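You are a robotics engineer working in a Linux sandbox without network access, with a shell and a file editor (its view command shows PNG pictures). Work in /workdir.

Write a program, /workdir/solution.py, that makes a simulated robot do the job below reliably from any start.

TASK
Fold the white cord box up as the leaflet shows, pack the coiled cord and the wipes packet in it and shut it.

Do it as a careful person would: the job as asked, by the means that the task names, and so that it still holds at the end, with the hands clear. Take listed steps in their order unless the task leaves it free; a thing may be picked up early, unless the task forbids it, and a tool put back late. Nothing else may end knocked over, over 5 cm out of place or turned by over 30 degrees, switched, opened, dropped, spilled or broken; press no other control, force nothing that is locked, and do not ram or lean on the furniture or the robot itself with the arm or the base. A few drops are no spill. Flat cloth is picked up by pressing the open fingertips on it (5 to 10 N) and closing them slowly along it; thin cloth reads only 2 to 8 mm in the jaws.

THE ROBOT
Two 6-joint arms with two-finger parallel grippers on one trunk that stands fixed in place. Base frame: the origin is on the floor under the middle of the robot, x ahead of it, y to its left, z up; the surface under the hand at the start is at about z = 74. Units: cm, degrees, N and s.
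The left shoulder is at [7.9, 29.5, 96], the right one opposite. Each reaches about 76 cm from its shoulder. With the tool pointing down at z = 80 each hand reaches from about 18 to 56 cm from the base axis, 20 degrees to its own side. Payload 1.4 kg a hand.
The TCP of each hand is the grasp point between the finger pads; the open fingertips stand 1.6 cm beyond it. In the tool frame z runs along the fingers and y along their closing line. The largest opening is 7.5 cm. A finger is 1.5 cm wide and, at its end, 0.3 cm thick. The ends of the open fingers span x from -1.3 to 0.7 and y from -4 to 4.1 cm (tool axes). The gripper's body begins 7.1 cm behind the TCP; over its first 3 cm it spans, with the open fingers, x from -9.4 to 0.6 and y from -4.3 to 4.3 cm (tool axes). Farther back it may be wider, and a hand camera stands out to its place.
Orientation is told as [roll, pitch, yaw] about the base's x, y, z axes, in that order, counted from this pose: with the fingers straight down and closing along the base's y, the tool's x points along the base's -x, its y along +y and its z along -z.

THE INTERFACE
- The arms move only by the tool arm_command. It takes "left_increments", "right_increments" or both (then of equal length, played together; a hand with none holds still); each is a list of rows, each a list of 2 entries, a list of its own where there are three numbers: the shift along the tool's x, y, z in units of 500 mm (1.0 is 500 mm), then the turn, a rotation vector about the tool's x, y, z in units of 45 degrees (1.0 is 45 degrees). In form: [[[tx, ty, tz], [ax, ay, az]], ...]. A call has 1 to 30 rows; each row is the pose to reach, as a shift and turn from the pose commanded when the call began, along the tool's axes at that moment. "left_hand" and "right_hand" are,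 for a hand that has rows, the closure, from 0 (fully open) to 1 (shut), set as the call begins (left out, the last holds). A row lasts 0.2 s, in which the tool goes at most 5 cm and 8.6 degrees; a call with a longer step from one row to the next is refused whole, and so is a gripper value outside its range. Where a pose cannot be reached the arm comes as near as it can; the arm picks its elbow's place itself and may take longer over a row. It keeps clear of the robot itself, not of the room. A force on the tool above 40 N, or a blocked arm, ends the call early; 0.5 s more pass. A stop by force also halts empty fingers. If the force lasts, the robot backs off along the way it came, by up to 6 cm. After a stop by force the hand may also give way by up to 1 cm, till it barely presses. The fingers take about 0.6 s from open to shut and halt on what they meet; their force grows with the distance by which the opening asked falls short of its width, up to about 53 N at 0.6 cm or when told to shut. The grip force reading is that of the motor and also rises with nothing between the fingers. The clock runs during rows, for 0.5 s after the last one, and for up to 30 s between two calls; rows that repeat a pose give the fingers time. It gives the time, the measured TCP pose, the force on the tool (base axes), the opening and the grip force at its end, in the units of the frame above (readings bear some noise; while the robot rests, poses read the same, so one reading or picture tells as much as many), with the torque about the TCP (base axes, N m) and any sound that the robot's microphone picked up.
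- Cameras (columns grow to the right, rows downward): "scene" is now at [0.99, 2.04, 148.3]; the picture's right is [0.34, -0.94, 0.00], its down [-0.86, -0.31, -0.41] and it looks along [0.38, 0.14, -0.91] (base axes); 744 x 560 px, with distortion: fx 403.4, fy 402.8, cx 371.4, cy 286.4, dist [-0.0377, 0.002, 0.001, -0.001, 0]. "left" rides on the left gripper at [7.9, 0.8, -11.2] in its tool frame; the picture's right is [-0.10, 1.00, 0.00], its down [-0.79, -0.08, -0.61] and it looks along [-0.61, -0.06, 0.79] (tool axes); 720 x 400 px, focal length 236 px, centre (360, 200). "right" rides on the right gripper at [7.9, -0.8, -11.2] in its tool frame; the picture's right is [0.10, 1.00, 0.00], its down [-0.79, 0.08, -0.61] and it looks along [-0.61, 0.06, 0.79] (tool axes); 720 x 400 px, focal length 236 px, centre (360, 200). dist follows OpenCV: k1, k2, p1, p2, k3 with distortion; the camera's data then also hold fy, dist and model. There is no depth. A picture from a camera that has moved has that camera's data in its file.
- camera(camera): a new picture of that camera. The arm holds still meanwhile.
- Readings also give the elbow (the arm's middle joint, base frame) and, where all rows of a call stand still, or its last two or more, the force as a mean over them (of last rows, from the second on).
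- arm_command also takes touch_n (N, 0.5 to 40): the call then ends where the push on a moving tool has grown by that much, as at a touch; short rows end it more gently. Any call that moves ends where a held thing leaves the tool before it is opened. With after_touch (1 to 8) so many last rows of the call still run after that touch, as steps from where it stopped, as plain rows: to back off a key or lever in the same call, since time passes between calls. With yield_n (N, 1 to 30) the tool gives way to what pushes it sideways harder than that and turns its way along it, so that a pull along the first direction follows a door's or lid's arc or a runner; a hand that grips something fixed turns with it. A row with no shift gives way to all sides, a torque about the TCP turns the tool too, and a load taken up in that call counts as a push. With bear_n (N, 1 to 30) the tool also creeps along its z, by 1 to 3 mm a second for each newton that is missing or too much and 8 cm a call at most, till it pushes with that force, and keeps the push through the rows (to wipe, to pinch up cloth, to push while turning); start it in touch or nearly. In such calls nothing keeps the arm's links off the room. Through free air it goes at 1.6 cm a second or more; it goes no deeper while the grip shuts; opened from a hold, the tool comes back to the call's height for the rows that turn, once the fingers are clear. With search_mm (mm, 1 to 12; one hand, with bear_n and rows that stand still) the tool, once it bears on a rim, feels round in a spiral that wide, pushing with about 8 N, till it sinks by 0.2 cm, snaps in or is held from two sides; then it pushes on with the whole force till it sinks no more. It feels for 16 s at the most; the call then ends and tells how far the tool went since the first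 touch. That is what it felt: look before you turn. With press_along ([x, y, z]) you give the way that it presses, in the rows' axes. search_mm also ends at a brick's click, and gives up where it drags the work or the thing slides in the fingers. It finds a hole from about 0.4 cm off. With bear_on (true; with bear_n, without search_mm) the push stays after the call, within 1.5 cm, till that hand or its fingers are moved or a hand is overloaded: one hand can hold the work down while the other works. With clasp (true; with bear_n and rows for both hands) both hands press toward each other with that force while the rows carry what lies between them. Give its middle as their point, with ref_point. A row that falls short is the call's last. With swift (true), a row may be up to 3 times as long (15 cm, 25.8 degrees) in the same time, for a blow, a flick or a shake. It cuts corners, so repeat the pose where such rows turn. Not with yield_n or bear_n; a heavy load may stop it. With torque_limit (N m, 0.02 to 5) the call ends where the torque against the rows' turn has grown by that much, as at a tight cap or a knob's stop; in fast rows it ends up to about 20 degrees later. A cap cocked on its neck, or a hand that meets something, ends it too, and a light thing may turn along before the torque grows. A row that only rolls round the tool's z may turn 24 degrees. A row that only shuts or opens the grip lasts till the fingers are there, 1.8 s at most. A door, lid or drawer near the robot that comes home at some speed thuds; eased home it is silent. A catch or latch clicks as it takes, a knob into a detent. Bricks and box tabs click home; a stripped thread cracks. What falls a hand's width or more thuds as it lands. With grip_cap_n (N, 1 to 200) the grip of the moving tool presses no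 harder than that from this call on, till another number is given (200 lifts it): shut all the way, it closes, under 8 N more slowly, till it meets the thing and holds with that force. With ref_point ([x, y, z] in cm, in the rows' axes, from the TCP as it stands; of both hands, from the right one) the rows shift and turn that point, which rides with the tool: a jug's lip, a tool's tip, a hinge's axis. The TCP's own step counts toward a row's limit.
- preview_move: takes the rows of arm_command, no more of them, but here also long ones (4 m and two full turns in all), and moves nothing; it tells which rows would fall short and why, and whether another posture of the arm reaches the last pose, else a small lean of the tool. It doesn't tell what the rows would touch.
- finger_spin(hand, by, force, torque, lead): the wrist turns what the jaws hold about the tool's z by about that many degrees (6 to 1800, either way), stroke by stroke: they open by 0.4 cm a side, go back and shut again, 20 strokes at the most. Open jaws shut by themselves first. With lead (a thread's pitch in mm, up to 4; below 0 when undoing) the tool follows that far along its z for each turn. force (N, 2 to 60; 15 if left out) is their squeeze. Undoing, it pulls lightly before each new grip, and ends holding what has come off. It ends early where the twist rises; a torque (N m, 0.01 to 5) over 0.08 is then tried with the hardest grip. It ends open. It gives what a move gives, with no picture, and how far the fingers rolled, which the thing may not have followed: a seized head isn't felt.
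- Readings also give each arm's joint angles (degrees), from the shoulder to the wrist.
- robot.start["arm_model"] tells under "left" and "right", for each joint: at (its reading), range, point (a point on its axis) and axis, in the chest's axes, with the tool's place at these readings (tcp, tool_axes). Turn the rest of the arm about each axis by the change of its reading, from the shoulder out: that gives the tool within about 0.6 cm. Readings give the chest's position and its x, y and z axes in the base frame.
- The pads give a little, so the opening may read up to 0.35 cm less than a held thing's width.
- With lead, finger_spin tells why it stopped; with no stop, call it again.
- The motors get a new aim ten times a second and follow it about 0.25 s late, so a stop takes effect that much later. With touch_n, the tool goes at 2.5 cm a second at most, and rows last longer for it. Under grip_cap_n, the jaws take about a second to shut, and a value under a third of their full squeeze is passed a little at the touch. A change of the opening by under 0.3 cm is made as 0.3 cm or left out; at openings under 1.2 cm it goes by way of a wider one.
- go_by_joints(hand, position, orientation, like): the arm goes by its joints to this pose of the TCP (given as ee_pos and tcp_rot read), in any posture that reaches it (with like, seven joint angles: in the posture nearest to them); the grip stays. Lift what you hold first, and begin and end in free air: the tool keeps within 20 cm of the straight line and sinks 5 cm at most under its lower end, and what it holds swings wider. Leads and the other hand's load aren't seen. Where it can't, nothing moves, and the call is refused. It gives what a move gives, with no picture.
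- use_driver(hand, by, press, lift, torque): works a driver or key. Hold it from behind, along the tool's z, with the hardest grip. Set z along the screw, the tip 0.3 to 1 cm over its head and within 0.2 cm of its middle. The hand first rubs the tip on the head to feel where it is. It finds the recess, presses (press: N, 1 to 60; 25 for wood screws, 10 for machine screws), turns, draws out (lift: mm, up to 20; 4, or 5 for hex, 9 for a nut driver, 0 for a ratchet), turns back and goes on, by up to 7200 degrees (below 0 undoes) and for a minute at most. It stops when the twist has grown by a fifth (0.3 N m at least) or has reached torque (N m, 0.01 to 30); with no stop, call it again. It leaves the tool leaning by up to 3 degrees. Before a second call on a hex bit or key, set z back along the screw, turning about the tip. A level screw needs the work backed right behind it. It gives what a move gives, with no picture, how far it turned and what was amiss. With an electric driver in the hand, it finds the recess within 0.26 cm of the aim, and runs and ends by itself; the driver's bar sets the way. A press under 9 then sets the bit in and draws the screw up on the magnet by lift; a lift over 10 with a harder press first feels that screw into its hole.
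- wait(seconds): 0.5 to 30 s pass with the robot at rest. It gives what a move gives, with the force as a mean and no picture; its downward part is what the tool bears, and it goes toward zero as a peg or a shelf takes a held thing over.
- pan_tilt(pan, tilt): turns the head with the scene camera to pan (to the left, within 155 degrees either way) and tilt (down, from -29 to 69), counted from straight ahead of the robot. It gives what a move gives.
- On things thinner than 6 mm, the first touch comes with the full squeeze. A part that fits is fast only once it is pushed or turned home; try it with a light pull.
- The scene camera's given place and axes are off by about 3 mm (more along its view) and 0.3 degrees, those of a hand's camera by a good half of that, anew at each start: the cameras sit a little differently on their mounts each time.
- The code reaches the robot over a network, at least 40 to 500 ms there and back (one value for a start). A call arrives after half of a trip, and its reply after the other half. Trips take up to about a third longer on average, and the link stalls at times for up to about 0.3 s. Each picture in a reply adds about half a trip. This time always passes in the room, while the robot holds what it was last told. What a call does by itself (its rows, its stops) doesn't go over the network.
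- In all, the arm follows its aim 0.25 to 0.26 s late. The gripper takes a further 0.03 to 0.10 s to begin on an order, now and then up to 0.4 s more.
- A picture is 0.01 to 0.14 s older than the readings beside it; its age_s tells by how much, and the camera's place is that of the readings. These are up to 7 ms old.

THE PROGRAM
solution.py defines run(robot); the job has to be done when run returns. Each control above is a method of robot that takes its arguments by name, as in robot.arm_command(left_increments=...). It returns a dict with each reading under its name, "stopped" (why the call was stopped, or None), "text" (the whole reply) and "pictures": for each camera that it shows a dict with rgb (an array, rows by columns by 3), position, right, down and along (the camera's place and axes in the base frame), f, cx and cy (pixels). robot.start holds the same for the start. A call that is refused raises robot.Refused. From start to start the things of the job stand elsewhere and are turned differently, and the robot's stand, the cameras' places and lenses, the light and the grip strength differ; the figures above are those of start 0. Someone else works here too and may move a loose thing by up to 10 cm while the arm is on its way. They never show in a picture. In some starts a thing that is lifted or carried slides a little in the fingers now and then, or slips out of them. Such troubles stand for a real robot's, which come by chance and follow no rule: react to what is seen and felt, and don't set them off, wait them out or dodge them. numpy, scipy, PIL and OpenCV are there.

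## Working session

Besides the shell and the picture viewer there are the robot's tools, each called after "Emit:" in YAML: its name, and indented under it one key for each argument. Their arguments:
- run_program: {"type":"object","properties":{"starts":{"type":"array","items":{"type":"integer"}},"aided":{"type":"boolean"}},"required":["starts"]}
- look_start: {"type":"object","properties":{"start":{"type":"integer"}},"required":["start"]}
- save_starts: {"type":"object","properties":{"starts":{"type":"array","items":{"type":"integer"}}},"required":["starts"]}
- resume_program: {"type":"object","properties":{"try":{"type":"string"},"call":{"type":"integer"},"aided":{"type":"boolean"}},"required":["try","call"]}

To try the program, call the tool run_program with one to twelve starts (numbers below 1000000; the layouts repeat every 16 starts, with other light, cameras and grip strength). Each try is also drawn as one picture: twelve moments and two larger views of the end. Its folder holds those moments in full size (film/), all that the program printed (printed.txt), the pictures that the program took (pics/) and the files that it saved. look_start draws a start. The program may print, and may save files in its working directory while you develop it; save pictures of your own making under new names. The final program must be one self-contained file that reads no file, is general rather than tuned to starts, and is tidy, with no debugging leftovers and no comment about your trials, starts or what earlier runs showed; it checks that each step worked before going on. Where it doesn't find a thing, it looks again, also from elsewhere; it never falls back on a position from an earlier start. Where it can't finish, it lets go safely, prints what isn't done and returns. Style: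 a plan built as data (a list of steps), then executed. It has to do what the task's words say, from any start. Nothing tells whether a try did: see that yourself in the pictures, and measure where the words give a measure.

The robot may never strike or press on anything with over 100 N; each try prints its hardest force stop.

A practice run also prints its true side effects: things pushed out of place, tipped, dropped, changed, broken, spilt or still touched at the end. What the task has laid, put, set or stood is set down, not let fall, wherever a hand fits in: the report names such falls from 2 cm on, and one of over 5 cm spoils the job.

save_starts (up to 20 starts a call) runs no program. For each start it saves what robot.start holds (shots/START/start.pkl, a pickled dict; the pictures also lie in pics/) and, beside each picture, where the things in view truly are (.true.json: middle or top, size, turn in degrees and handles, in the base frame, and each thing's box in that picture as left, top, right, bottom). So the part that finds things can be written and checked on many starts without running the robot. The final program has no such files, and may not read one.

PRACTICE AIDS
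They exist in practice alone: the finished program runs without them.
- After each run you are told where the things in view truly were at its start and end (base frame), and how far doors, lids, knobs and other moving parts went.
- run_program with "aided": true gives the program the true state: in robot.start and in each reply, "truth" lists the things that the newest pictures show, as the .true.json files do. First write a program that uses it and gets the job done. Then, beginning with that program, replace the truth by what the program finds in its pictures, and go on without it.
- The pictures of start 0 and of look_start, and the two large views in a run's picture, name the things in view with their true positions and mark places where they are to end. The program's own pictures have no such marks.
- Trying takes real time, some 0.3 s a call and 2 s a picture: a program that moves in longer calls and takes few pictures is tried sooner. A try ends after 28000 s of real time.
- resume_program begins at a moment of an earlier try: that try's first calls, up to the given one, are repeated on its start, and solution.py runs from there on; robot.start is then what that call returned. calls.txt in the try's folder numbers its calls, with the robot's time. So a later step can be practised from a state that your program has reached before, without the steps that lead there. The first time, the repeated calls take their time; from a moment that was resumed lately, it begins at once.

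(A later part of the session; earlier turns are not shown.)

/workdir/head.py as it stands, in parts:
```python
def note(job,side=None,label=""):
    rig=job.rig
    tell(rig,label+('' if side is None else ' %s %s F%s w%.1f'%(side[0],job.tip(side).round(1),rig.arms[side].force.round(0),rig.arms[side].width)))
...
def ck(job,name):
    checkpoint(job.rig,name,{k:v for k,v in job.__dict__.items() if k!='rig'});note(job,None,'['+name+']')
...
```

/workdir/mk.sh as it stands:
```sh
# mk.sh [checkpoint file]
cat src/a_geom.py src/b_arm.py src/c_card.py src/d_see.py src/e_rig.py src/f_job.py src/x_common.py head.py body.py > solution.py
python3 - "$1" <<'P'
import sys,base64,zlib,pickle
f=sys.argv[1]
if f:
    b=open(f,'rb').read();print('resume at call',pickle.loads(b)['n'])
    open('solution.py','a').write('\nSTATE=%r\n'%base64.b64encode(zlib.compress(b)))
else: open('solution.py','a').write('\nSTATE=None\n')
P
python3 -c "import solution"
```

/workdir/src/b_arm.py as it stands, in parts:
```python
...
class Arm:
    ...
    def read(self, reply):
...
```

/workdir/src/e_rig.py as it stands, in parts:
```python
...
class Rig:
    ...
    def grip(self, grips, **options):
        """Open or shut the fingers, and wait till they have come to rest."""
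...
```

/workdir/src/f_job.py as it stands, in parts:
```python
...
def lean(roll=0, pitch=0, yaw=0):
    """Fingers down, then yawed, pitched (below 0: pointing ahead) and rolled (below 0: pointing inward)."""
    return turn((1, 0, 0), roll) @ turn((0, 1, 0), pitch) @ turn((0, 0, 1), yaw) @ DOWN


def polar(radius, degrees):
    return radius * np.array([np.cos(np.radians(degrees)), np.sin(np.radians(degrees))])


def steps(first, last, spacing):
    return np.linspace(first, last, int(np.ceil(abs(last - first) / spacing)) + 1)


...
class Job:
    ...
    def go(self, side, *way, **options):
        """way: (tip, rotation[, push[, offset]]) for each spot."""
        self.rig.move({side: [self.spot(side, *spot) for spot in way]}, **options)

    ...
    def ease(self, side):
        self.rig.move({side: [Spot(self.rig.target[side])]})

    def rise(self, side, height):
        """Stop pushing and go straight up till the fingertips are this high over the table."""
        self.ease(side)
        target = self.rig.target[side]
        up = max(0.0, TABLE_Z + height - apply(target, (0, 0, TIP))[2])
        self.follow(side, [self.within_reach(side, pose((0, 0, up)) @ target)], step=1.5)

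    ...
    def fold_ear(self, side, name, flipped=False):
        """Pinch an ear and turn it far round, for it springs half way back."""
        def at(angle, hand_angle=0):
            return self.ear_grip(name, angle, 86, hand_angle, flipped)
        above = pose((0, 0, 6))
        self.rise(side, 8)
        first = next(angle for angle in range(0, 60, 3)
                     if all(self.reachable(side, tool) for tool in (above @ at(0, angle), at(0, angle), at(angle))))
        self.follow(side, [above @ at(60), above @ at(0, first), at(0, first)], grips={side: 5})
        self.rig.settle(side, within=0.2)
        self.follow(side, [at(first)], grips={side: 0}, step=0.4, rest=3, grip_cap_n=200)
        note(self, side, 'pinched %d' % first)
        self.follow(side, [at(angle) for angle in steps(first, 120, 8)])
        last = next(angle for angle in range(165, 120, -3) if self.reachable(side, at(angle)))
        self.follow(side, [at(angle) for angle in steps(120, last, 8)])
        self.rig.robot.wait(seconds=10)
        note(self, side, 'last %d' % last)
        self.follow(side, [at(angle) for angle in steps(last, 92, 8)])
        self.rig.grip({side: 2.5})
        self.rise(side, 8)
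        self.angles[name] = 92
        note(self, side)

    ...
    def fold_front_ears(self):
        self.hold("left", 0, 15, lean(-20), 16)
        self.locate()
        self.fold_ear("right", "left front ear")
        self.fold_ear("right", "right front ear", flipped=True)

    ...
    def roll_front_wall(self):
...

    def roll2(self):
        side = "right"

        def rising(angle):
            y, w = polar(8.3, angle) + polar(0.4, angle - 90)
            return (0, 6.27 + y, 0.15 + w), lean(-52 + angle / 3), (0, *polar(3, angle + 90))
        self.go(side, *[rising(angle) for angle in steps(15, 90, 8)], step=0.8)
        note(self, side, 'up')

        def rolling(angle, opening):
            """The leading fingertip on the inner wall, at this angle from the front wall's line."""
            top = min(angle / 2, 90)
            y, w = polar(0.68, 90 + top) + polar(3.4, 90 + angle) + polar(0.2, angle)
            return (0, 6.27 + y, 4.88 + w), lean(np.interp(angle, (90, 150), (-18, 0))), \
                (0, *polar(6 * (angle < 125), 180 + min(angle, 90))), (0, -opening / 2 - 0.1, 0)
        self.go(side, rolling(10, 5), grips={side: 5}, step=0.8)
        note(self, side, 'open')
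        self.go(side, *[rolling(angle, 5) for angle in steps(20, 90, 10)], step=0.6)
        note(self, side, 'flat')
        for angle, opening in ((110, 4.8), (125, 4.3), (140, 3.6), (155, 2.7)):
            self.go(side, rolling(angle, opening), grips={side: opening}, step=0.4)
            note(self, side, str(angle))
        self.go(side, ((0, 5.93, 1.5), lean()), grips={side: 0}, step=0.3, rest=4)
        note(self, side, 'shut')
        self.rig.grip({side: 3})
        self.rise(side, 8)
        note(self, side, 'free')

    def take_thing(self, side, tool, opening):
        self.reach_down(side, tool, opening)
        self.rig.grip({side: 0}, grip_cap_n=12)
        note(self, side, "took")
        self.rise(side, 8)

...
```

Emit:
resume_program:
  try: "035_start4"
  call: 157
  aided: true

```text
start 4: the program ran to its end; ended at 532 s after 135 calls; force stops 0; side effects: cord box is still touched; cord box inner is still touched; picture: runs/038_start4/film.png
truly, at the start (base frame, cm): white cord box middle [37.6, 4.7, 74.1], turned -91.0 degrees; coiled cord middle [48.0, 26.0, 74.8], turned 103.0 degrees; white cord box inside top [37.8, 4.7, 74.3], turned -91.0 degrees; wipes packet middle [33.4, -21.0, 74.8], turned 142.0 degrees; white cord box right front ear middle [28.6, -6.0, 74.1], turned to -0.0 degrees (shut 90.0, open 0.0); white cord box right side middle [37.5, -6.1, 74.1], turned to -0.0 degrees (shut 90.0, open 0.0); white cord box right back ear middle [46.0, -6.1, 74.1], turned to 0.0 degrees (shut 90.0, open 0.0); white cord box front wall middle [29.0, 4.8, 74.1], turned to -0.0 degrees (shut 90.0, open 0.0); white cord box left front ear middle [28.9, 15.5, 74.1], turned to -0.0 degrees (shut 90.0, open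 0.0); white cord box wall top middle [26.3, 4.8, 74.1], turned to -0.0 degrees (shut 90.0, open 0.0); white cord box inner wall middle [23.6, 4.8, 74.1], turned to 0.0 degrees (shut 90.0, open 0.0); white cord box left side middle [37.7, 15.5, 74.1], turned to -0.0 degrees (shut 90.0, open 0.0); white cord box back wall middle [46.2, 4.6, 74.1], turned to -0.0 degrees (shut 90.0, open 0.0); white cord box right lid wing middle [54.5, -5.2, 74.1], turned to 0.0 degrees (shut 90.0, open 0.0); white cord box left back ear middle [46.3, 15.3, 74.1], turned to 0.0 degrees (shut 90.0, open 0.0); white cord box lid middle [54.3, 4.5, 74.1], turned to -0.0 degrees (shut 90.0, open 0.0)
truly, at the end (base frame, cm): white cord box middle [31.8, 0.0, 74.1], turned -3.0 degrees; coiled cord middle [47.8, 42.6, 74.8], turned 104.0 degrees; white cord box inside top [31.8, 0.2, 74.3], turned -3.0 degrees; wipes packet middle [51.4, -22.1, 74.8], turned 180.0 degrees; white cord box inner wall middle [31.4, -7.6, 81.7], turned to 2.6 degrees (shut 90.0, open 0.0); white cord box wall top middle [31.4, -7.3, 79.1], turned to 3.1 degrees (shut 90.0, open 0.0); white cord box left back ear middle [26.0, 6.2, 76.8], turned to 92.0 degrees (shut 90.0, open 0.0); white cord box front wall middle [31.4, -6.7, 76.5], turned to 77.6 degrees (shut 90.0, open 0.0); white cord box left side middle [23.1, 0.5, 76.5], turned to 81.9 degrees (shut 90.0, open 0.0); white cord box back wall middle [32.3, 8.6, 74.1], turned to 0.1 degrees (shut 90.0, open 0.0); white cord box left front ear middle [25.7, -5.2, 76.9], turned to 97.1 degrees (shut 90.0, open 0.0); white cord box right back ear middle [38.2, 5.5, 76.8], turned to 92.5 degrees (shut 90.0, open 0.0); white cord box right front ear middle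 [37.3, -6.2, 76.8], turned to 90.6 degrees (shut 90.0, open 0.0); white cord box right side middle [40.5, -0.5, 76.5], turned to 82.9 degrees (shut 90.0, open 0.0); white cord box lid middle [32.7, 16.7, 74.2], turned to -0.1 degrees (shut 90.0, open 0.0); white cord box left lid wing middle [23.1, 17.5, 74.2], turned to 1.0 degrees (shut 90.0, open 0.0)
truly, parts that move: white cord box right front ear turns from 90 (shut) to 0 (open) degrees: -0 at the start, -0.7 to 151.9 on the way, 90.6 at the end; white cord box right side turns from 90 (shut) to 0 (open) degrees: -0 at the start, -0 to 87.3 on the way, 82.9 at the end; white cord box right back ear turns from 90 (shut) to 0 (open) degrees: 0 at the start, 0 to 92.6 on the way, 92.5 at the end; white cord box front wall turns from 90 (shut) to 0 (open) degrees: -0 at the start, -0 to 90.9 on the way, 77.6 at the end; white cord box left front ear turns from 90 (shut) to 0 (open) degrees: -0 at the start, -0.7 to 163.9 on the way, 97.1 at the end; white cord box wall top turns from 90 (shut) to 0 (open) degrees: -0 at the start, -1.7 to 7.4 on the way, 3.1 at the end; white cord box inner wall turns from 90 (shut) to 0 (open) degrees: 0 at the start, -1.7 to 6.4 on the way, 2.6 at the end; white cord box left side turns from 90 (shut) to 0 (open) degrees: -0 at the start, -0 to 90.4 on the way, 81.9 at the end
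4.1  5.6  8.1] F[-1. -0. -3.] w2.5 | Ls82.4 Lf92.8 Lb92.0 Rb92.5 F0.5 B-0.5 D0.4 Lw1.1 Rw0.9 P0.3 | 32.7 -0.9 74.2 y89.3 t0
pinched 0 r [ 8.5 10.2  2.3] F[ 5.  3. -1.] w0.2 | Rs86.4 Rf-0.5 Lb92.0 Rb92.5 F0.5 Lw1.1 Rw0.9 P0.4 | 32.6 -0.9 74.2 y89.0 t0
last 165 r [6.4 2.4 2.6] F[-7. -8.  1.] w0.2 | Rs84.9 Lf92.7 Rf151.1 Lb92.0 Rb92.5 F0.5 B1.6 Lw1.0 Rw0.9 P0.4 | 32.2 -0.8 74.3 y87.6 t2
 r [4.6 5.7 7.9] F[-1. -0. -3.] w2.5 | Rs83.3 Lf92.7 Rf90.0 Lb92.0 Rb92.5 F0.5 Lw1.0 Rw0.8 P0.3 | 32.1 -0.8 74.2 y87.6 t0
[fe] | Rs83.3 Lf92.7 Rf90.0 Lb92.0 Rb92.5 F0.5 Lw1.0 Rw0.8 P0.3 | 32.1 -0.8 74.2 y87.6 t0
took l [8.5 2.  1.9] F[-1.  2.  3.] w0.2 | Ls82.2 Rs85.9 Lf92.7 Rf90.0 Lb92.0 Rb92.5 F0.4 Rw0.8 | 31.8 -0.8 74.1 y87.5 t0
lifted r [ 3.8 19.1  2.2] F[-2.  1.  2.] w0.0 | Ls82.1 Rs86.7 Lf92.7 Rf90.0 Lb92.0 Rb92.5 F0.5 Rw0.8 | 30.6 -0.5 76.7 y86.8 t13
under r [ 1.7 14.3  1. ] F[ 4. -3. -4.] w0.0 | Ls82.1 Rs87.3 Lf92.7 Rf90.0 Lb92.0 Rb92.5 F1.2 Rw0.8 | 31.0 -0.4 76.6 y87.4 t14
held r [ 2.5 14.9  1. ] F[ 3. -2. -4.] w0.0 | Ls82.0 Rs83.3 Lf92.7 Rf90.0 Lb92.0 Rb92.5 F9.6 T5.0 I4.2 Lw1.0 | 31.8 0.0 74.1 y86.9 t0
[under] | Ls82.0 Rs83.3 Lf92.7 Rf90.0 Lb92.0 Rb92.5 F9.6 T5.0 I4.2 Lw1.0 | 31.8 0.0 74.1 y86.9 t0
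up r [0.4 5.7 8.8] F[-4. -5.  1.] w0.0 | Ls82.0 Rs83.3 Lf92.7 Rf90.0 Lb92.0 Rb92.5 F88.5 T7.4 I6.4 Lw1.0 | 31.8 0.0 74.1 y86.7 t0
open r [0.5 6.4 8.6] F[-6. -3. -0.] w5.0 | Ls81.9 Rs83.0 Lf97.2 Rf90.8 Lb92.0 Rb92.5 F72.4 T1.9 I1.3 Lw1.0 | 31.8 0.0 74.1 y86.7 t0
flat r [-0.8  6.5  3.3] F[ 2. -1.  3.] w5.0 | Ls81.9 Rs83.0 Lf97.1 Rf90.6 Lb92.0 Rb92.5 F61.6 T2.0 I1.7 Lw1.0 | 31.8 0.0 74.1 y86.7 t0
110 r [-0.7  6.4  2.4] F[-4. -5.  0.] w5.0 | Ls81.9 Rs83.0 Lf97.1 Rf90.6 Lb92.0 Rb92.5 F64.3 T2.4 I2.0 Lw1.0 | 31.8 0.0 74.1 y86.7 t0
125 r [-0.3  5.5  2.7] F[-5. -6.  1.] w4.3 | Ls81.9 Rs83.0 Lf97.1 Rf90.6 Lb92.0 Rb92.5 F73.1 T2.9 I2.4 Lw1.0 | 31.8 0.0 74.1 y86.7 t0
140 r [-0.1  5.5  2.5] F[-5. -5.  2.] w3.6 | Ls81.9 Rs83.0 Lf97.1 Rf90.6 Lb92.0 Rb92.5 F77.3 T3.4 I2.8 Lw1.0 | 31.8 0.0 74.1 y86.7 t0
155 r [-0.1  5.9  2.2] F[-5. -7.  2.] w2.7 | Ls81.9 Rs83.0 Lf97.1 Rf90.6 Lb92.0 Rb92.5 F79.6 T3.6 I2.8 Lw1.0 | 31.8 0.0 74.1 y86.7 t0
shut r [0.1 6.2 2.2] F[1. 3. 8.] w0.2 | Ls81.9 Rs82.9 Lf97.1 Rf94.6 Lb92.0 Rb92.5 F90.9 T-1.7 I-1.7 Lw1.0 | 31.8 0.0 74.1 y86.9 t0
free r [0.2 6.4 7.8] F[-1. -0. -4.] w3.0 | Ls81.9 Rs82.9 Lf97.1 Rf90.6 Lb92.0 Rb92.5 F78.1 T3.1 I2.7 Lw1.0 | 31.8 0.0 74.1 y87.0 t0
[fw] | Ls81.9 Rs82.9 Lf97.1 Rf90.6 Lb92.0 Rb92.5 F77.6 T3.1 I2.6 Lw1.0 | 31.8 0.0 74.1 y87.0 t0
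```

```bash
cd /workdir; python3 - <<'P'
s=open('src/f_job.py').read()
i=s.index('    def roll2(');j=s.index('    def take_thing(')
s=s[:i]+'''    def roll2(self):
        side = "right"

        def rising(angle):
            y, w = polar(7.6, angle) + polar(0.4, angle - 90)
            return (0, 6.27 + y, 0.15 + w), lean(np.interp(angle, (15, 60, 85), (-50, -32, -5))), (0, *polar(2, angle + 90))
        self.go(side, *[rising(angle) for angle in steps(15, 85, 8)], step=0.8)
        note(self, side, 'up')

        def rolling(angle, opening, force=0.0):
            """The leading fingertip on the inner wall, at this angle from the front wall's line."""
            y, w = polar(0.68, 90 + min(angle / 2, 90)) + polar(np.interp(angle, (0, 90), (2.5, 3.3)), 90 + angle) + polar(0.2, angle)
            return (0, 6.27 + y, 4.88 + w), lean(np.interp(angle, (0, 90, 150), (-3, -10, 0))), \\
                (0, *polar(force, 180 + min(angle, 100))), (0, -opening / 2 - 0.1, 0)
        self.go(side, rolling(0, 5), grips={side: 5}, step=0.8)
        note(self, side, 'open')
        for first in (0, 30, 60):
            self.go(side, *[rolling(angle, 5, 6) for angle in steps(first, first + 30, 10)], step=0.6)
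            note(self, side, 'flat%s' % np.round(rolling(first + 30, 5)[0], 1))
        for angle, opening in ((110, 4.8), (125, 4.3), (140, 3.6), (155, 2.7)):
            self.go(side, rolling(angle, opening, 6), grips={side: opening}, step=0.4)
            note(self, side, str(angle))
        self.go(side, ((0, 5.93, 1.5), lean()), grips={side: 0}, step=0.3, rest=4)
        note(self, side, 'shut')
        self.rig.grip({side: 3})
        self.rise(side, 12)
        note(self, side, 'free')

'''+s[j:]
open('src/f_job.py','w').write(s)
P
cat > body.py <<'P'
def exp(job):
    job.roll2();ck(job,'fw')
P
sh mk.sh runs/038_start4/ck_under.pkl
```

```text
resume at call 280
```

Emit:
resume_program:
  try: "038_start4"
  call: 280
  aided: true

```text
start 4: the program ran to its end; ended at 536 s after 14 calls; force stops 0; side effects: cord box is still touched; picture: runs/039_start4/film.png
truly, at the start (base frame, cm): white cord box middle [37.6, 4.7, 74.1], turned -91.0 degrees; coiled cord middle [48.0, 26.0, 74.8], turned 103.0 degrees; white cord box inside top [37.8, 4.7, 74.3], turned -91.0 degrees; wipes packet middle [33.4, -21.0, 74.8], turned 142.0 degrees; white cord box right front ear middle [28.6, -6.0, 74.1], turned to -0.0 degrees (shut 90.0, open 0.0); white cord box right side middle [37.5, -6.1, 74.1], turned to -0.0 degrees (shut 90.0, open 0.0); white cord box right back ear middle [46.0, -6.1, 74.1], turned to 0.0 degrees (shut 90.0, open 0.0); white cord box front wall middle [29.0, 4.8, 74.1], turned to -0.0 degrees (shut 90.0, open 0.0); white cord box left front ear middle [28.9, 15.5, 74.1], turned to -0.0 degrees (shut 90.0, open 0.0); white cord box wall top middle [26.3, 4.8, 74.1], turned to -0.0 degrees (shut 90.0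, open 0.0); white cord box inner wall middle [23.6, 4.8, 74.1], turned to 0.0 degrees (shut 90.0, open 0.0); white cord box left side middle [37.7, 15.5, 74.1], turned to -0.0 degrees (shut 90.0, open 0.0); white cord box back wall middle [46.2, 4.6, 74.1], turned to -0.0 degrees (shut 90.0, open 0.0); white cord box right lid wing middle [54.5, -5.2, 74.1], turned to 0.0 degrees (shut 90.0, open 0.0); white cord box left back ear middle [46.3, 15.3, 74.1], turned to 0.0 degrees (shut 90.0, open 0.0); white cord box lid middle [54.3, 4.5, 74.1], turned to -0.0 degrees (shut 90.0, open 0.0)
truly, at the end (base frame, cm): white cord box middle [31.7, 0.1, 74.1], turned -3.0 degrees; coiled cord middle [47.7, 42.6, 74.8], turned 100.0 degrees; white cord box inside top [31.7, 0.2, 74.3], turned -3.0 degrees; wipes packet middle [51.4, -22.1, 74.8], turned 179.0 degrees; white cord box left back ear middle [26.0, 6.2, 76.8], turned to 92.0 degrees (shut 90.0, open 0.0); white cord box left side middle [23.0, 0.6, 76.5], turned to 82.4 degrees (shut 90.0, open 0.0); white cord box back wall middle [32.2, 8.7, 74.1], turned to 0.1 degrees (shut 90.0, open 0.0); white cord box inner wall middle [31.3, -6.9, 79.6], turned to 58.9 degrees (shut 90.0, open 0.0); white cord box right back ear middle [38.1, 5.5, 76.8], turned to 92.5 degrees (shut 90.0, open 0.0); white cord box left front ear middle [25.6, -5.6, 76.9], turned to 88.1 degrees (shut 90.0, open 0.0); white cord box front wall middle [31.3, -7.6, 76.0], turned to 52.1 degrees (shut 90.0, open 0.0); white cord box wall top middle [31.2, -9.0, 78.2], turned to 42.4 degrees (shut 90.0, open 0.0); white cord box right side middle [40.4, -0.5, 76.5], turned to 83.3 degrees (shut 90.0, open 0.0); white cord box right front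 ear middle [37.1, -6.3, 76.8], turned to 88.1 degrees (shut 90.0, open 0.0); white cord box lid middle [32.7, 16.8, 74.2], turned to -0.1 degrees (shut 90.0, open 0.0); white cord box left lid wing middle [23.1, 17.6, 74.2], turned to 1.0 degrees (shut 90.0, open 0.0)
truly, parts that move: white cord box right front ear turns from 90 (shut) to 0 (open) degrees: -0 at the start, -1.1 to 152.4 on the way, 88.1 at the end; white cord box right side turns from 90 (shut) to 0 (open) degrees: -0 at the start, -0 to 91.1 on the way, 83.3 at the end; white cord box right back ear turns from 90 (shut) to 0 (open) degrees: 0 at the start, 0 to 92.6 on the way, 92.5 at the end; white cord box front wall turns from 90 (shut) to 0 (open) degrees: -0 at the start, -0 to 92.8 on the way, 52.1 at the end; white cord box left front ear turns from 90 (shut) to 0 (open) degrees: -0 at the start, -0.7 to 163.9 on the way, 88.1 at the end; white cord box wall top turns from 90 (shut) to 0 (open) degrees: -0 at the start, -0 to 83.7 on the way, 42.4 at the end; white cord box inner wall turns from 90 (shut) to 0 (open) degrees: 0 at the start, 0 to 112 on the way, 58.9 at the end; white cord box left side turns from 90 (shut) to 0 (open) degrees: -0 at the start, -0 to 91.8 on the way, 82.4 at the end
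up r [0.6 6.4 7.8] F[-4. -6.  1.] w0.0 | Ls82.0 Rs83.3 Lf92.9 Rf90.0 Lb92.0 Rb92.5 F86.3 T5.7 I4.8 Lw1.0 | 31.7 0.0 74.1 y86.7 t0
open r [0.3 9.3 7.9] F[ 7.  3. -2.] w5.0 | Ls81.9 Rs83.0 Lf98.1 Rf91.1 Lb92.0 Rb92.5 F85.5 T4.9 I4.2 Lw1.0 | 31.7 0.0 74.1 y86.7 t0
flat[0.  4.9 8. ] r [0.4 6.6 7.8] F[-5. -8.  3.] w4.9 | Ls81.6 Rs82.4 Lf110.2 Rf113.3 Lb92.0 Rb92.5 F92.8 T17.9 I12.5 Lw1.0 | 31.7 0.0 74.1 y86.7 t0
flat[0.  3.4 7.2] r [0.3 5.4 6.6] F[ 1. -3.  6.] w5.0 | Ls81.6 Rs82.3 Lf111.2 Rf114.1 Lb92.0 Rb92.5 F92.8 T41.8 I12.8 Lw1.0 | 31.7 0.0 74.1 y86.7 t0
flat[0.  2.5 5.6] r [0.3 4.9 5.2] F[1. 0. 8.] w5.0 | Ls82.6 Rs82.5 Lf109.0 Rf109.1 Lb92.0 Rb92.5 F92.4 T63.1 I13.9 Lw1.0 | 31.7 0.0 74.1 y86.7 t0
110 r [0.3 4.9 4.8] F[-3. -6. 11.] w5.0 | Ls83.9 Rs83.8 Lf109.4 Rf109.5 Lb92.0 Rb92.5 F92.0 T64.3 I19.5 Lw1.0 | 31.7 0.0 74.1 y86.7 t0
125 r [0.3 4.7 4.1] F[-3. -4. 12.] w4.3 | Ls90.3 Rs90.0 Lf110.0 Rf108.6 Lb92.0 Rb92.5 F91.3 T78.9 I19.6 Lw1.0 | 31.7 0.0 74.1 y86.7 t0
140 r [0.3 4.6 3.9] F[-3. -4. 14.] w3.6 | Ls91.7 Rs91.1 Lf107.0 Rf103.8 Lb92.0 Rb92.5 F89.1 T83.7 I21.0 Lw1.0 | 31.7 0.0 74.1 y86.9 t0
155 r [0.3 4.7 3.8] F[-3. -4. 16.] w3.0 | Ls91.8 Rs89.7 Lf105.7 Rf99.8 Lb92.0 Rb92.5 F90.7 T75.6 I35.4 Lw1.0 | 31.7 0.0 74.1 y86.9 t0
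shut r [0.3 5.8 3.6] F[ 2.  0. 17.] w0.8 | Ls88.2 Rs88.2 Lf89.9 Rf89.9 Lb92.0 Rb92.5 F90.1 T67.9 I112.0 Lw1.0 | 31.7 0.1 74.1 y86.9 t0
free r [ 0.5  6.  11.9] F[-1. -1. -3.] w3.0 | Ls82.4 Rs83.3 Lf88.1 Rf88.1 Lb92.0 Rb92.5 F52.1 T42.4 I58.9 Lw1.0 | 31.7 0.1 74.1 y86.9 t0
[fw] | Ls82.4 Rs83.3 Lf88.1 Rf88.1 Lb92.0 Rb92.5 F52.1 T42.4 I58.9 Lw1.0 | 31.7 0.1 74.1 y86.9 t0
```

```bash
cd /workdir; python3 - <<'P'
s=open('src/f_job.py').read()
s=s.replace("steps(last, 92, 8)","steps(last, 84 if 'front' in name else 93, 8)")
i=s.index('        def rolling(');j=s.index('    def take_thing(')
s=s[:i]+'''        def rolling(angle, opening, push=(0, 0)):
            """The leading fingertip on the inner wall, at this angle from the front wall's line."""
            y, w = polar(0.68, 90 + min(angle * 0.8, 85)) + polar(np.interp(angle, (0, 60), (2.7, 3.4)), 90 + angle) + polar(0.2, angle)
            return (0, 6.4 + y, 4.88 + w), lean(np.interp(angle, (0, 90, 150), (-3, -10, 0))), \\
                (0, *push), (0, -opening / 2 - 0.1, 0)
        self.go(side, rolling(0, 5), grips={side: 5}, step=0.8)
        note(self, side, 'open')
        for angle, push in ((20, (-6, -2)), (40, (-6, -5)), (55, (-1, -8)), (70, (1, -8)), (90, (1, -9))):
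            self.go(side, rolling(angle, 5, push), step=0.5)
            note(self, side, '%d%s' % (angle, np.round(rolling(angle, 5)[0], 1)))
        for angle, opening in ((110, 4.7), (125, 4.2), (140, 3.5), (155, 2.6), (170, 1.7)):
            self.go(side, rolling(angle, opening, (0, -10)), grips={side: opening}, step=0.4)
            note(self, side, str(angle))
        self.go(side, ((0, 5.93, 1.4), lean(), (0, 0, -14)), grips={side: 0.9}, step=0.3, rest=4)
        note(self, side, 'shut')
        self.go(side, ((0, 5.93, 1.0), lean(), (0, 0, -22)), step=0.3, rest=4)
        note(self, side, 'down')
        self.ease(side)
        self.rig.grip({side: 3})
        note(self, side, 'opened')
        self.rise(side, 12)
        note(self, side, 'free')

'''+s[j:]
open('src/f_job.py','w').write(s)
P
cat > body.py <<'P'
def exp(job):
    job.fold_front_ears();ck(job,'fe')
    job.roll_front_wall();ck(job,'under')
    job.roll2();ck(job,'fw')
P
sh mk.sh runs/038_start4/ck_turned.pkl
```

```text
resume at call 214
```

Emit:
resume_program:
  try: "038_start4"
  call: 214
  aided: true

```text
start 4: the program ran to its end; ended at 533 s after 80 calls; force stops 1, the hardest at 40 N; side effects: cord box is still touched; cord box roll is still touched; cord box inner is still touched; picture: runs/040_start4/film.png
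truly, at the start (base frame, cm): white cord box middle [37.6, 4.7, 74.1], turned -91.0 degrees; coiled cord middle [48.0, 26.0, 74.8], turned 103.0 degrees; white cord box inside top [37.8, 4.7, 74.3], turned -91.0 degrees; wipes packet middle [33.4, -21.0, 74.8], turned 142.0 degrees; white cord box right front ear middle [28.6, -6.0, 74.1], turned to -0.0 degrees (shut 90.0, open 0.0); white cord box right side middle [37.5, -6.1, 74.1], turned to -0.0 degrees (shut 90.0, open 0.0); white cord box right back ear middle [46.0, -6.1, 74.1], turned to 0.0 degrees (shut 90.0, open 0.0); white cord box front wall middle [29.0, 4.8, 74.1], turned to -0.0 degrees (shut 90.0, open 0.0); white cord box left front ear middle [28.9, 15.5, 74.1], turned to -0.0 degrees (shut 90.0, open 0.0); white cord box wall top middle [26.3, 4.8, 74.1], turned to -0.0 degrees (shut 90.0, open 0.0); white cord box inner wall middle [23.6, 4.8, 74.1], turned to 0.0 degrees (shut 90.0, open 0.0); white cord box left side middle [37.7, 15.5, 74.1], turned to -0.0 degrees (shut 90.0, open 0.0); white cord box back wall middle [46.2, 4.6, 74.1], turned to -0.0 degrees (shut 90.0, open 0.0); white cord box right lid wing middle [54.5, -5.2, 74.1], turned to 0.0 degrees (shut 90.0, open 0.0); white cord box left back ear middle [46.3, 15.3, 74.1], turned to 0.0 degrees (shut 90.0, open 0.0); white cord box lid middle [54.3, 4.5, 74.1], turned to -0.0 degrees (shut 90.0, open 0.0)
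truly, at the end (base frame, cm): white cord box middle [32.1, 0.2, 74.1], turned -2.0 degrees; coiled cord middle [47.7, 42.6, 74.8], turned 100.0 degrees; white cord box inside top [32.1, 0.3, 74.3], turned -2.0 degrees; wipes packet middle [51.4, -22.1, 74.8], turned 179.0 degrees; white cord box wall top middle [31.9, -5.7, 78.9], turned to 86.9 degrees (shut 90.0, open 0.0); white cord box inner wall middle [32.0, -3.0, 78.9], turned to 2.4 degrees (shut 90.0, open 0.0); white cord box front wall middle [31.9, -6.1, 76.5], turned to 91.0 degrees (shut 90.0, open 0.0); white cord box left back ear middle [26.5, 6.2, 76.5], turned to 92.0 degrees (shut 90.0, open 0.0); white cord box right front ear middle [37.4, -5.4, 76.5], turned to 101.5 degrees (shut 90.0, open 0.0); white cord box left front ear middle [26.3, -4.9, 76.6], turned to 102.8 degrees (shut 90.0, open 0.0); white cord box left side middle [23.7, 0.5, 76.5], turned to 88.9 degrees (shut 90.0, open 0.0); white cord box back wall middle [32.4, 8.8, 74.2], turned to 0.1 degrees (shut 90.0, open 0.0); white cord box right back ear middle [38.0, 5.8, 76.4], turned to 91.6 degrees (shut 90.0, open 0.0); white cord box right side middle [40.5, -0.1, 76.5], turned to 91.0 degrees (shut 90.0, open 0.0); white cord box lid middle [32.7, 16.9, 74.2], turned to -0.1 degrees (shut 90.0, open 0.0); white cord box left lid wing middle [23.1, 17.5, 74.2], turned to 1.0 degrees (shut 90.0, open 0.0)
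truly, parts that move: white cord box right front ear turns from 90 (shut) to 0 (open) degrees: -0 at the start, -0.7 to 153.5 on the way, 101.5 at the end; white cord box right side turns from 90 (shut) to 0 (open) degrees: -0 at the start, -0 to 91.7 on the way, 91 at the end; white cord box right back ear turns from 90 (shut) to 0 (open) degrees: 0 at the start, 0 to 92.6 on the way, 91.6 at the end; white cord box front wall turns from 90 (shut) to 0 (open) degrees: -0 at the start, -0 to 94.7 on the way, 91 at the end; white cord box left front ear turns from 90 (shut) to 0 (open) degrees: -0 at the start, -0.7 to 163.9 on the way, 102.8 at the end; white cord box wall top turns from 90 (shut) to 0 (open) degrees: -0 at the start, -0 to 88.2 on the way, 86.9 at the end; white cord box inner wall turns from 90 (shut) to 0 (open) degrees: 0 at the start, 0 to 14.5 on the way, 2.4 at the end; white cord box left side turns from 90 (shut) to 0 (open) degrees: -0 at the start, -0 to 91.7 on the way, 88.9 at the end
0.5 Rw0.8 | 31.1 -0.2 76.5 y88.2 t13
under r [ 1.7 14.3  1. ] F[ 3. -3. -4.] w0.0 | Ls82.1 Rs87.8 Lf85.4 Rf83.4 Lb92.0 Rb92.5 F1.4 Rw0.8 | 31.5 -0.2 76.5 y88.8 t13
held r [ 2.7 14.9  1. ] F[ 4. -2. -5.] w0.0 | Ls82.0 Rs83.3 Lf85.4 Rf83.4 Lb92.0 Rb92.5 F9.7 T5.0 I4.2 Lw1.0 | 32.1 0.1 74.1 y88.0 t0
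[under] | Ls82.0 Rs83.3 Lf85.4 Rf83.4 Lb92.0 Rb92.5 F9.7 T5.0 I4.2 Lw1.0 | 32.1 0.1 74.1 y88.0 t0
up r [0.5 6.3 7.8] F[-5. -5.  1.] w0.0 | Ls81.7 Rs82.1 Lf88.9 Rf89.0 Lb92.0 Rb92.5 F86.7 T6.0 I5.0 Lw1.0 | 32.1 0.1 74.1 y88.0 t0
open r [0.3 9.5 8.1] F[ 6.  5. -1.] w5.0 | Ls81.4 Rs81.8 Lf98.1 Rf91.8 Lb92.0 Rb92.5 F85.1 T4.6 I3.9 Lw1.0 | 32.1 0.1 74.1 y88.0 t0
20[0.  5.4 8.4] r [0.3 7.3 7.9] F[-5. -9.  1.] w4.9 | Ls81.2 Rs81.5 Lf108.7 Rf108.9 Lb92.0 Rb92.5 F92.8 T11.5 I9.0 Lw1.0 | 32.1 0.1 74.1 y88.0 t0
40[0.  4.2 8. ] r [0.3 6.2 7.3] F[-5. -8.  2.] w4.9 | Ls79.5 Rs80.9 Lf121.8 Rf127.6 Lb92.0 Rb92.2 F94.5 T24.3 I12.2 Lw1.0 | 32.1 0.1 74.1 y88.0 t0
55[0.  3.3 7.4] r [0.2 5.9 6.7] F[-2. -3.  7.] w5.0 | Ls78.6 Rs80.4 Lf121.0 Rf128.4 Lb92.0 Rb91.7 F94.7 T35.0 I12.3 Lw1.0 | 32.1 0.1 74.1 y88.0 t0
70[0.  2.7 6.6] r [-0.   6.   5.6] F[ 1. -0.  9.] w5.0 | Ls78.6 Rs80.4 Lf109.9 Rf114.8 Lb92.0 Rb91.6 F93.5 T54.2 I11.3 Lw1.0 | 32.1 0.1 74.1 y88.0 t0
90[0.  2.4 5.3] r [-0.1  5.8  5. ] F[ 1. -2. 14.] w5.0 | Ls81.4 Rs81.4 Lf113.2 Rf113.1 Lb92.0 Rb91.6 F93.2 T62.3 I13.2 Lw1.0 | 32.1 0.1 74.1 y88.0 t0
110 r [-0.   5.6  4.8] F[-3. -8. 18.] w4.6 | Ls83.2 Rs83.2 Lf114.2 Rf114.1 Lb92.0 Rb91.6 F92.7 T66.5 I14.2 Lw1.0 | 32.1 0.1 74.1 y87.8 t0
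125 r [0.  5.4 4.6] F[-2. -8. 20.] w4.2 | Ls85.6 Rs85.6 Lf115.0 Rf114.8 Lb92.0 Rb91.6 F91.7 T72.5 I14.5 Lw1.0 | 32.1 0.1 74.1 y87.8 t0
140 r [0.  5.1 4.2] F[-3. -6. 21.] w3.5 | Ls91.2 Rs91.0 Lf116.3 Rf115.1 Lb92.0 Rb91.6 F91.6 T83.2 I12.8 Lw1.0 | 32.1 0.2 74.1 y87.8 t0
155 r [0.  4.8 4.2] F[-3. -7. 23.] w2.8 | Ls91.7 Rs91.7 Lf115.3 Rf113.7 Lb92.0 Rb91.6 F90.7 T85.1 I12.9 Lw1.0 | 32.1 0.2 74.1 y87.8 t0
170 r [-0.1  5.4  4.2] F[ 2. -1. 27.] w2.0 | Ls91.7 Rs91.5 Lf115.9 Rf112.3 Lb92.0 Rb91.6 F91.4 T86.3 I10.1 Lw1.0 | 32.1 0.2 74.1 y88.0 t0
shut r [-0.2  5.8  4. ] F[ 1. -1. 32.] w0.9 | Ls89.8 Rs91.0 Lf107.8 Rf107.1 Lb92.0 Rb91.6 F91.2 T88.2 I2.4 Lw1.0 | 32.1 0.2 74.1 y88.0 t0
FAIL a move was cut short: stopped in row 5 (right hand): the force on the tool passed its limit at 40 N (the readings are from after the stop); the commanded pose is now the measured one
 | Ls88.9 Rs91.0 Lf102.9 Rf101.6 Lb92.0 Rb91.6 F91.0 T86.9 I2.4 Lw1.0 | 32.1 0.2 74.1 y88.0 t0
```

```bash
cd /workdir && ls && cat mk.sh head.py body.py && wc -l src/*
```

```text
ba.py
ba2.py
body.py
err.py
err2.py
fits.pkl
head.py
kin.py
lib0.py
lib1.py
mk.sh
mos.py
pics
reach.py
runs
shots
solution.py
src
start0
v
vis.py
# mk.sh [checkpoint file]
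cat src/a_geom.py src/b_arm.py src/c_card.py src/d_see.py src/e_rig.py src/f_job.py src/x_common.py head.py body.py > solution.py
python3 - "$1" <<'P'
import sys,base64,zlib,pickle
f=sys.argv[1]
if f:
    b=open(f,'rb').read();print('resume at call',pickle.loads(b)['n'])
    open('solution.py','a').write('\nSTATE=%r\n'%base64.b64encode(zlib.compress(b)))
else: open('solution.py','a').write('\nSTATE=None\n')
P
python3 -c "import solution"
def note(job,side=None,label=""):
    rig=job.rig
    tell(rig,label+('' if side is None else ' %s %s F%s w%.1f'%(side[0],job.tip(side).round(1),rig.arms[side].force.round(0),rig.arms[side].width)))
def true_locate(self):
    self.rig.view('scene');self.rig.take(self.rig.robot.wait(seconds=0.5))
    self.box=flat_pose(*truth_box(self.rig.reply['truth']),TABLE_Z)
if not hasattr(Job,'locate'): Job.locate=true_locate
def ang(job):
    return {t['name'][15:]:t['now'] for t in job.rig.reply['truth'] if 'now' in t and t['name'].startswith('white cord box')}
def ck(job,name):
    checkpoint(job.rig,name,{k:v for k,v in job.__dict__.items() if k!='rig'});note(job,None,'['+name+']')
def run(robot):
    if STATE: rig,extra=restore(robot)
    else:
        rig=Rig(Counted(robot));extra=calibrate(rig,rig.robot)
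    job=Job(rig)
    if isinstance(extra,dict): job.__dict__.update(extra)
    else: job.box=extra
    try: exp(job)
    except Failure as e: print('FAIL',e);note(job)
def prev(job,side,*spots):
    arm=job.rig.arms[side];rows=[];seed=arm.aim
    for sp in spots:
        q,miss=arm.joints_for(job.spot(side,*sp).pose,seed);seed=q
        if miss>0.2: return 'K'
        st=inverse(arm.command)@arm.chain(q)[0]
        rows.append([(st[:3,3]/50).tolist(),(to_rotvec(st[:3,:3])/45).tolist()])
    t=job.rig.robot.preview_move(**{side+'_increments':rows})['text']
    import re
    m=re.findall(r'short by ([\d.]+) cm',t)
    return ('B' if 'body' in t else 'O' if 'other' in t else 'x')+m[-1] if m else 'ok'
def thing(job,name):
    job.rig.view('scene');job.rig.take(job.rig.robot.wait(seconds=0.5))
    t=[t for t in job.rig.reply['truth'] if t['name']==name][0];print(name,t['centre'],t['yaw'],t['tilt']);return t
def exp(job):
    job.fold_front_ears();ck(job,'fe')
    job.roll_front_wall();ck(job,'under')
    job.roll2();ck(job,'fw')
   83 src/a_geom.py
  133 src/b_arm.py
   71 src/c_card.py
   91 src/d_see.py
  116 src/e_rig.py
  290 src/f_job.py
   62 src/x_common.py
  846 total
```

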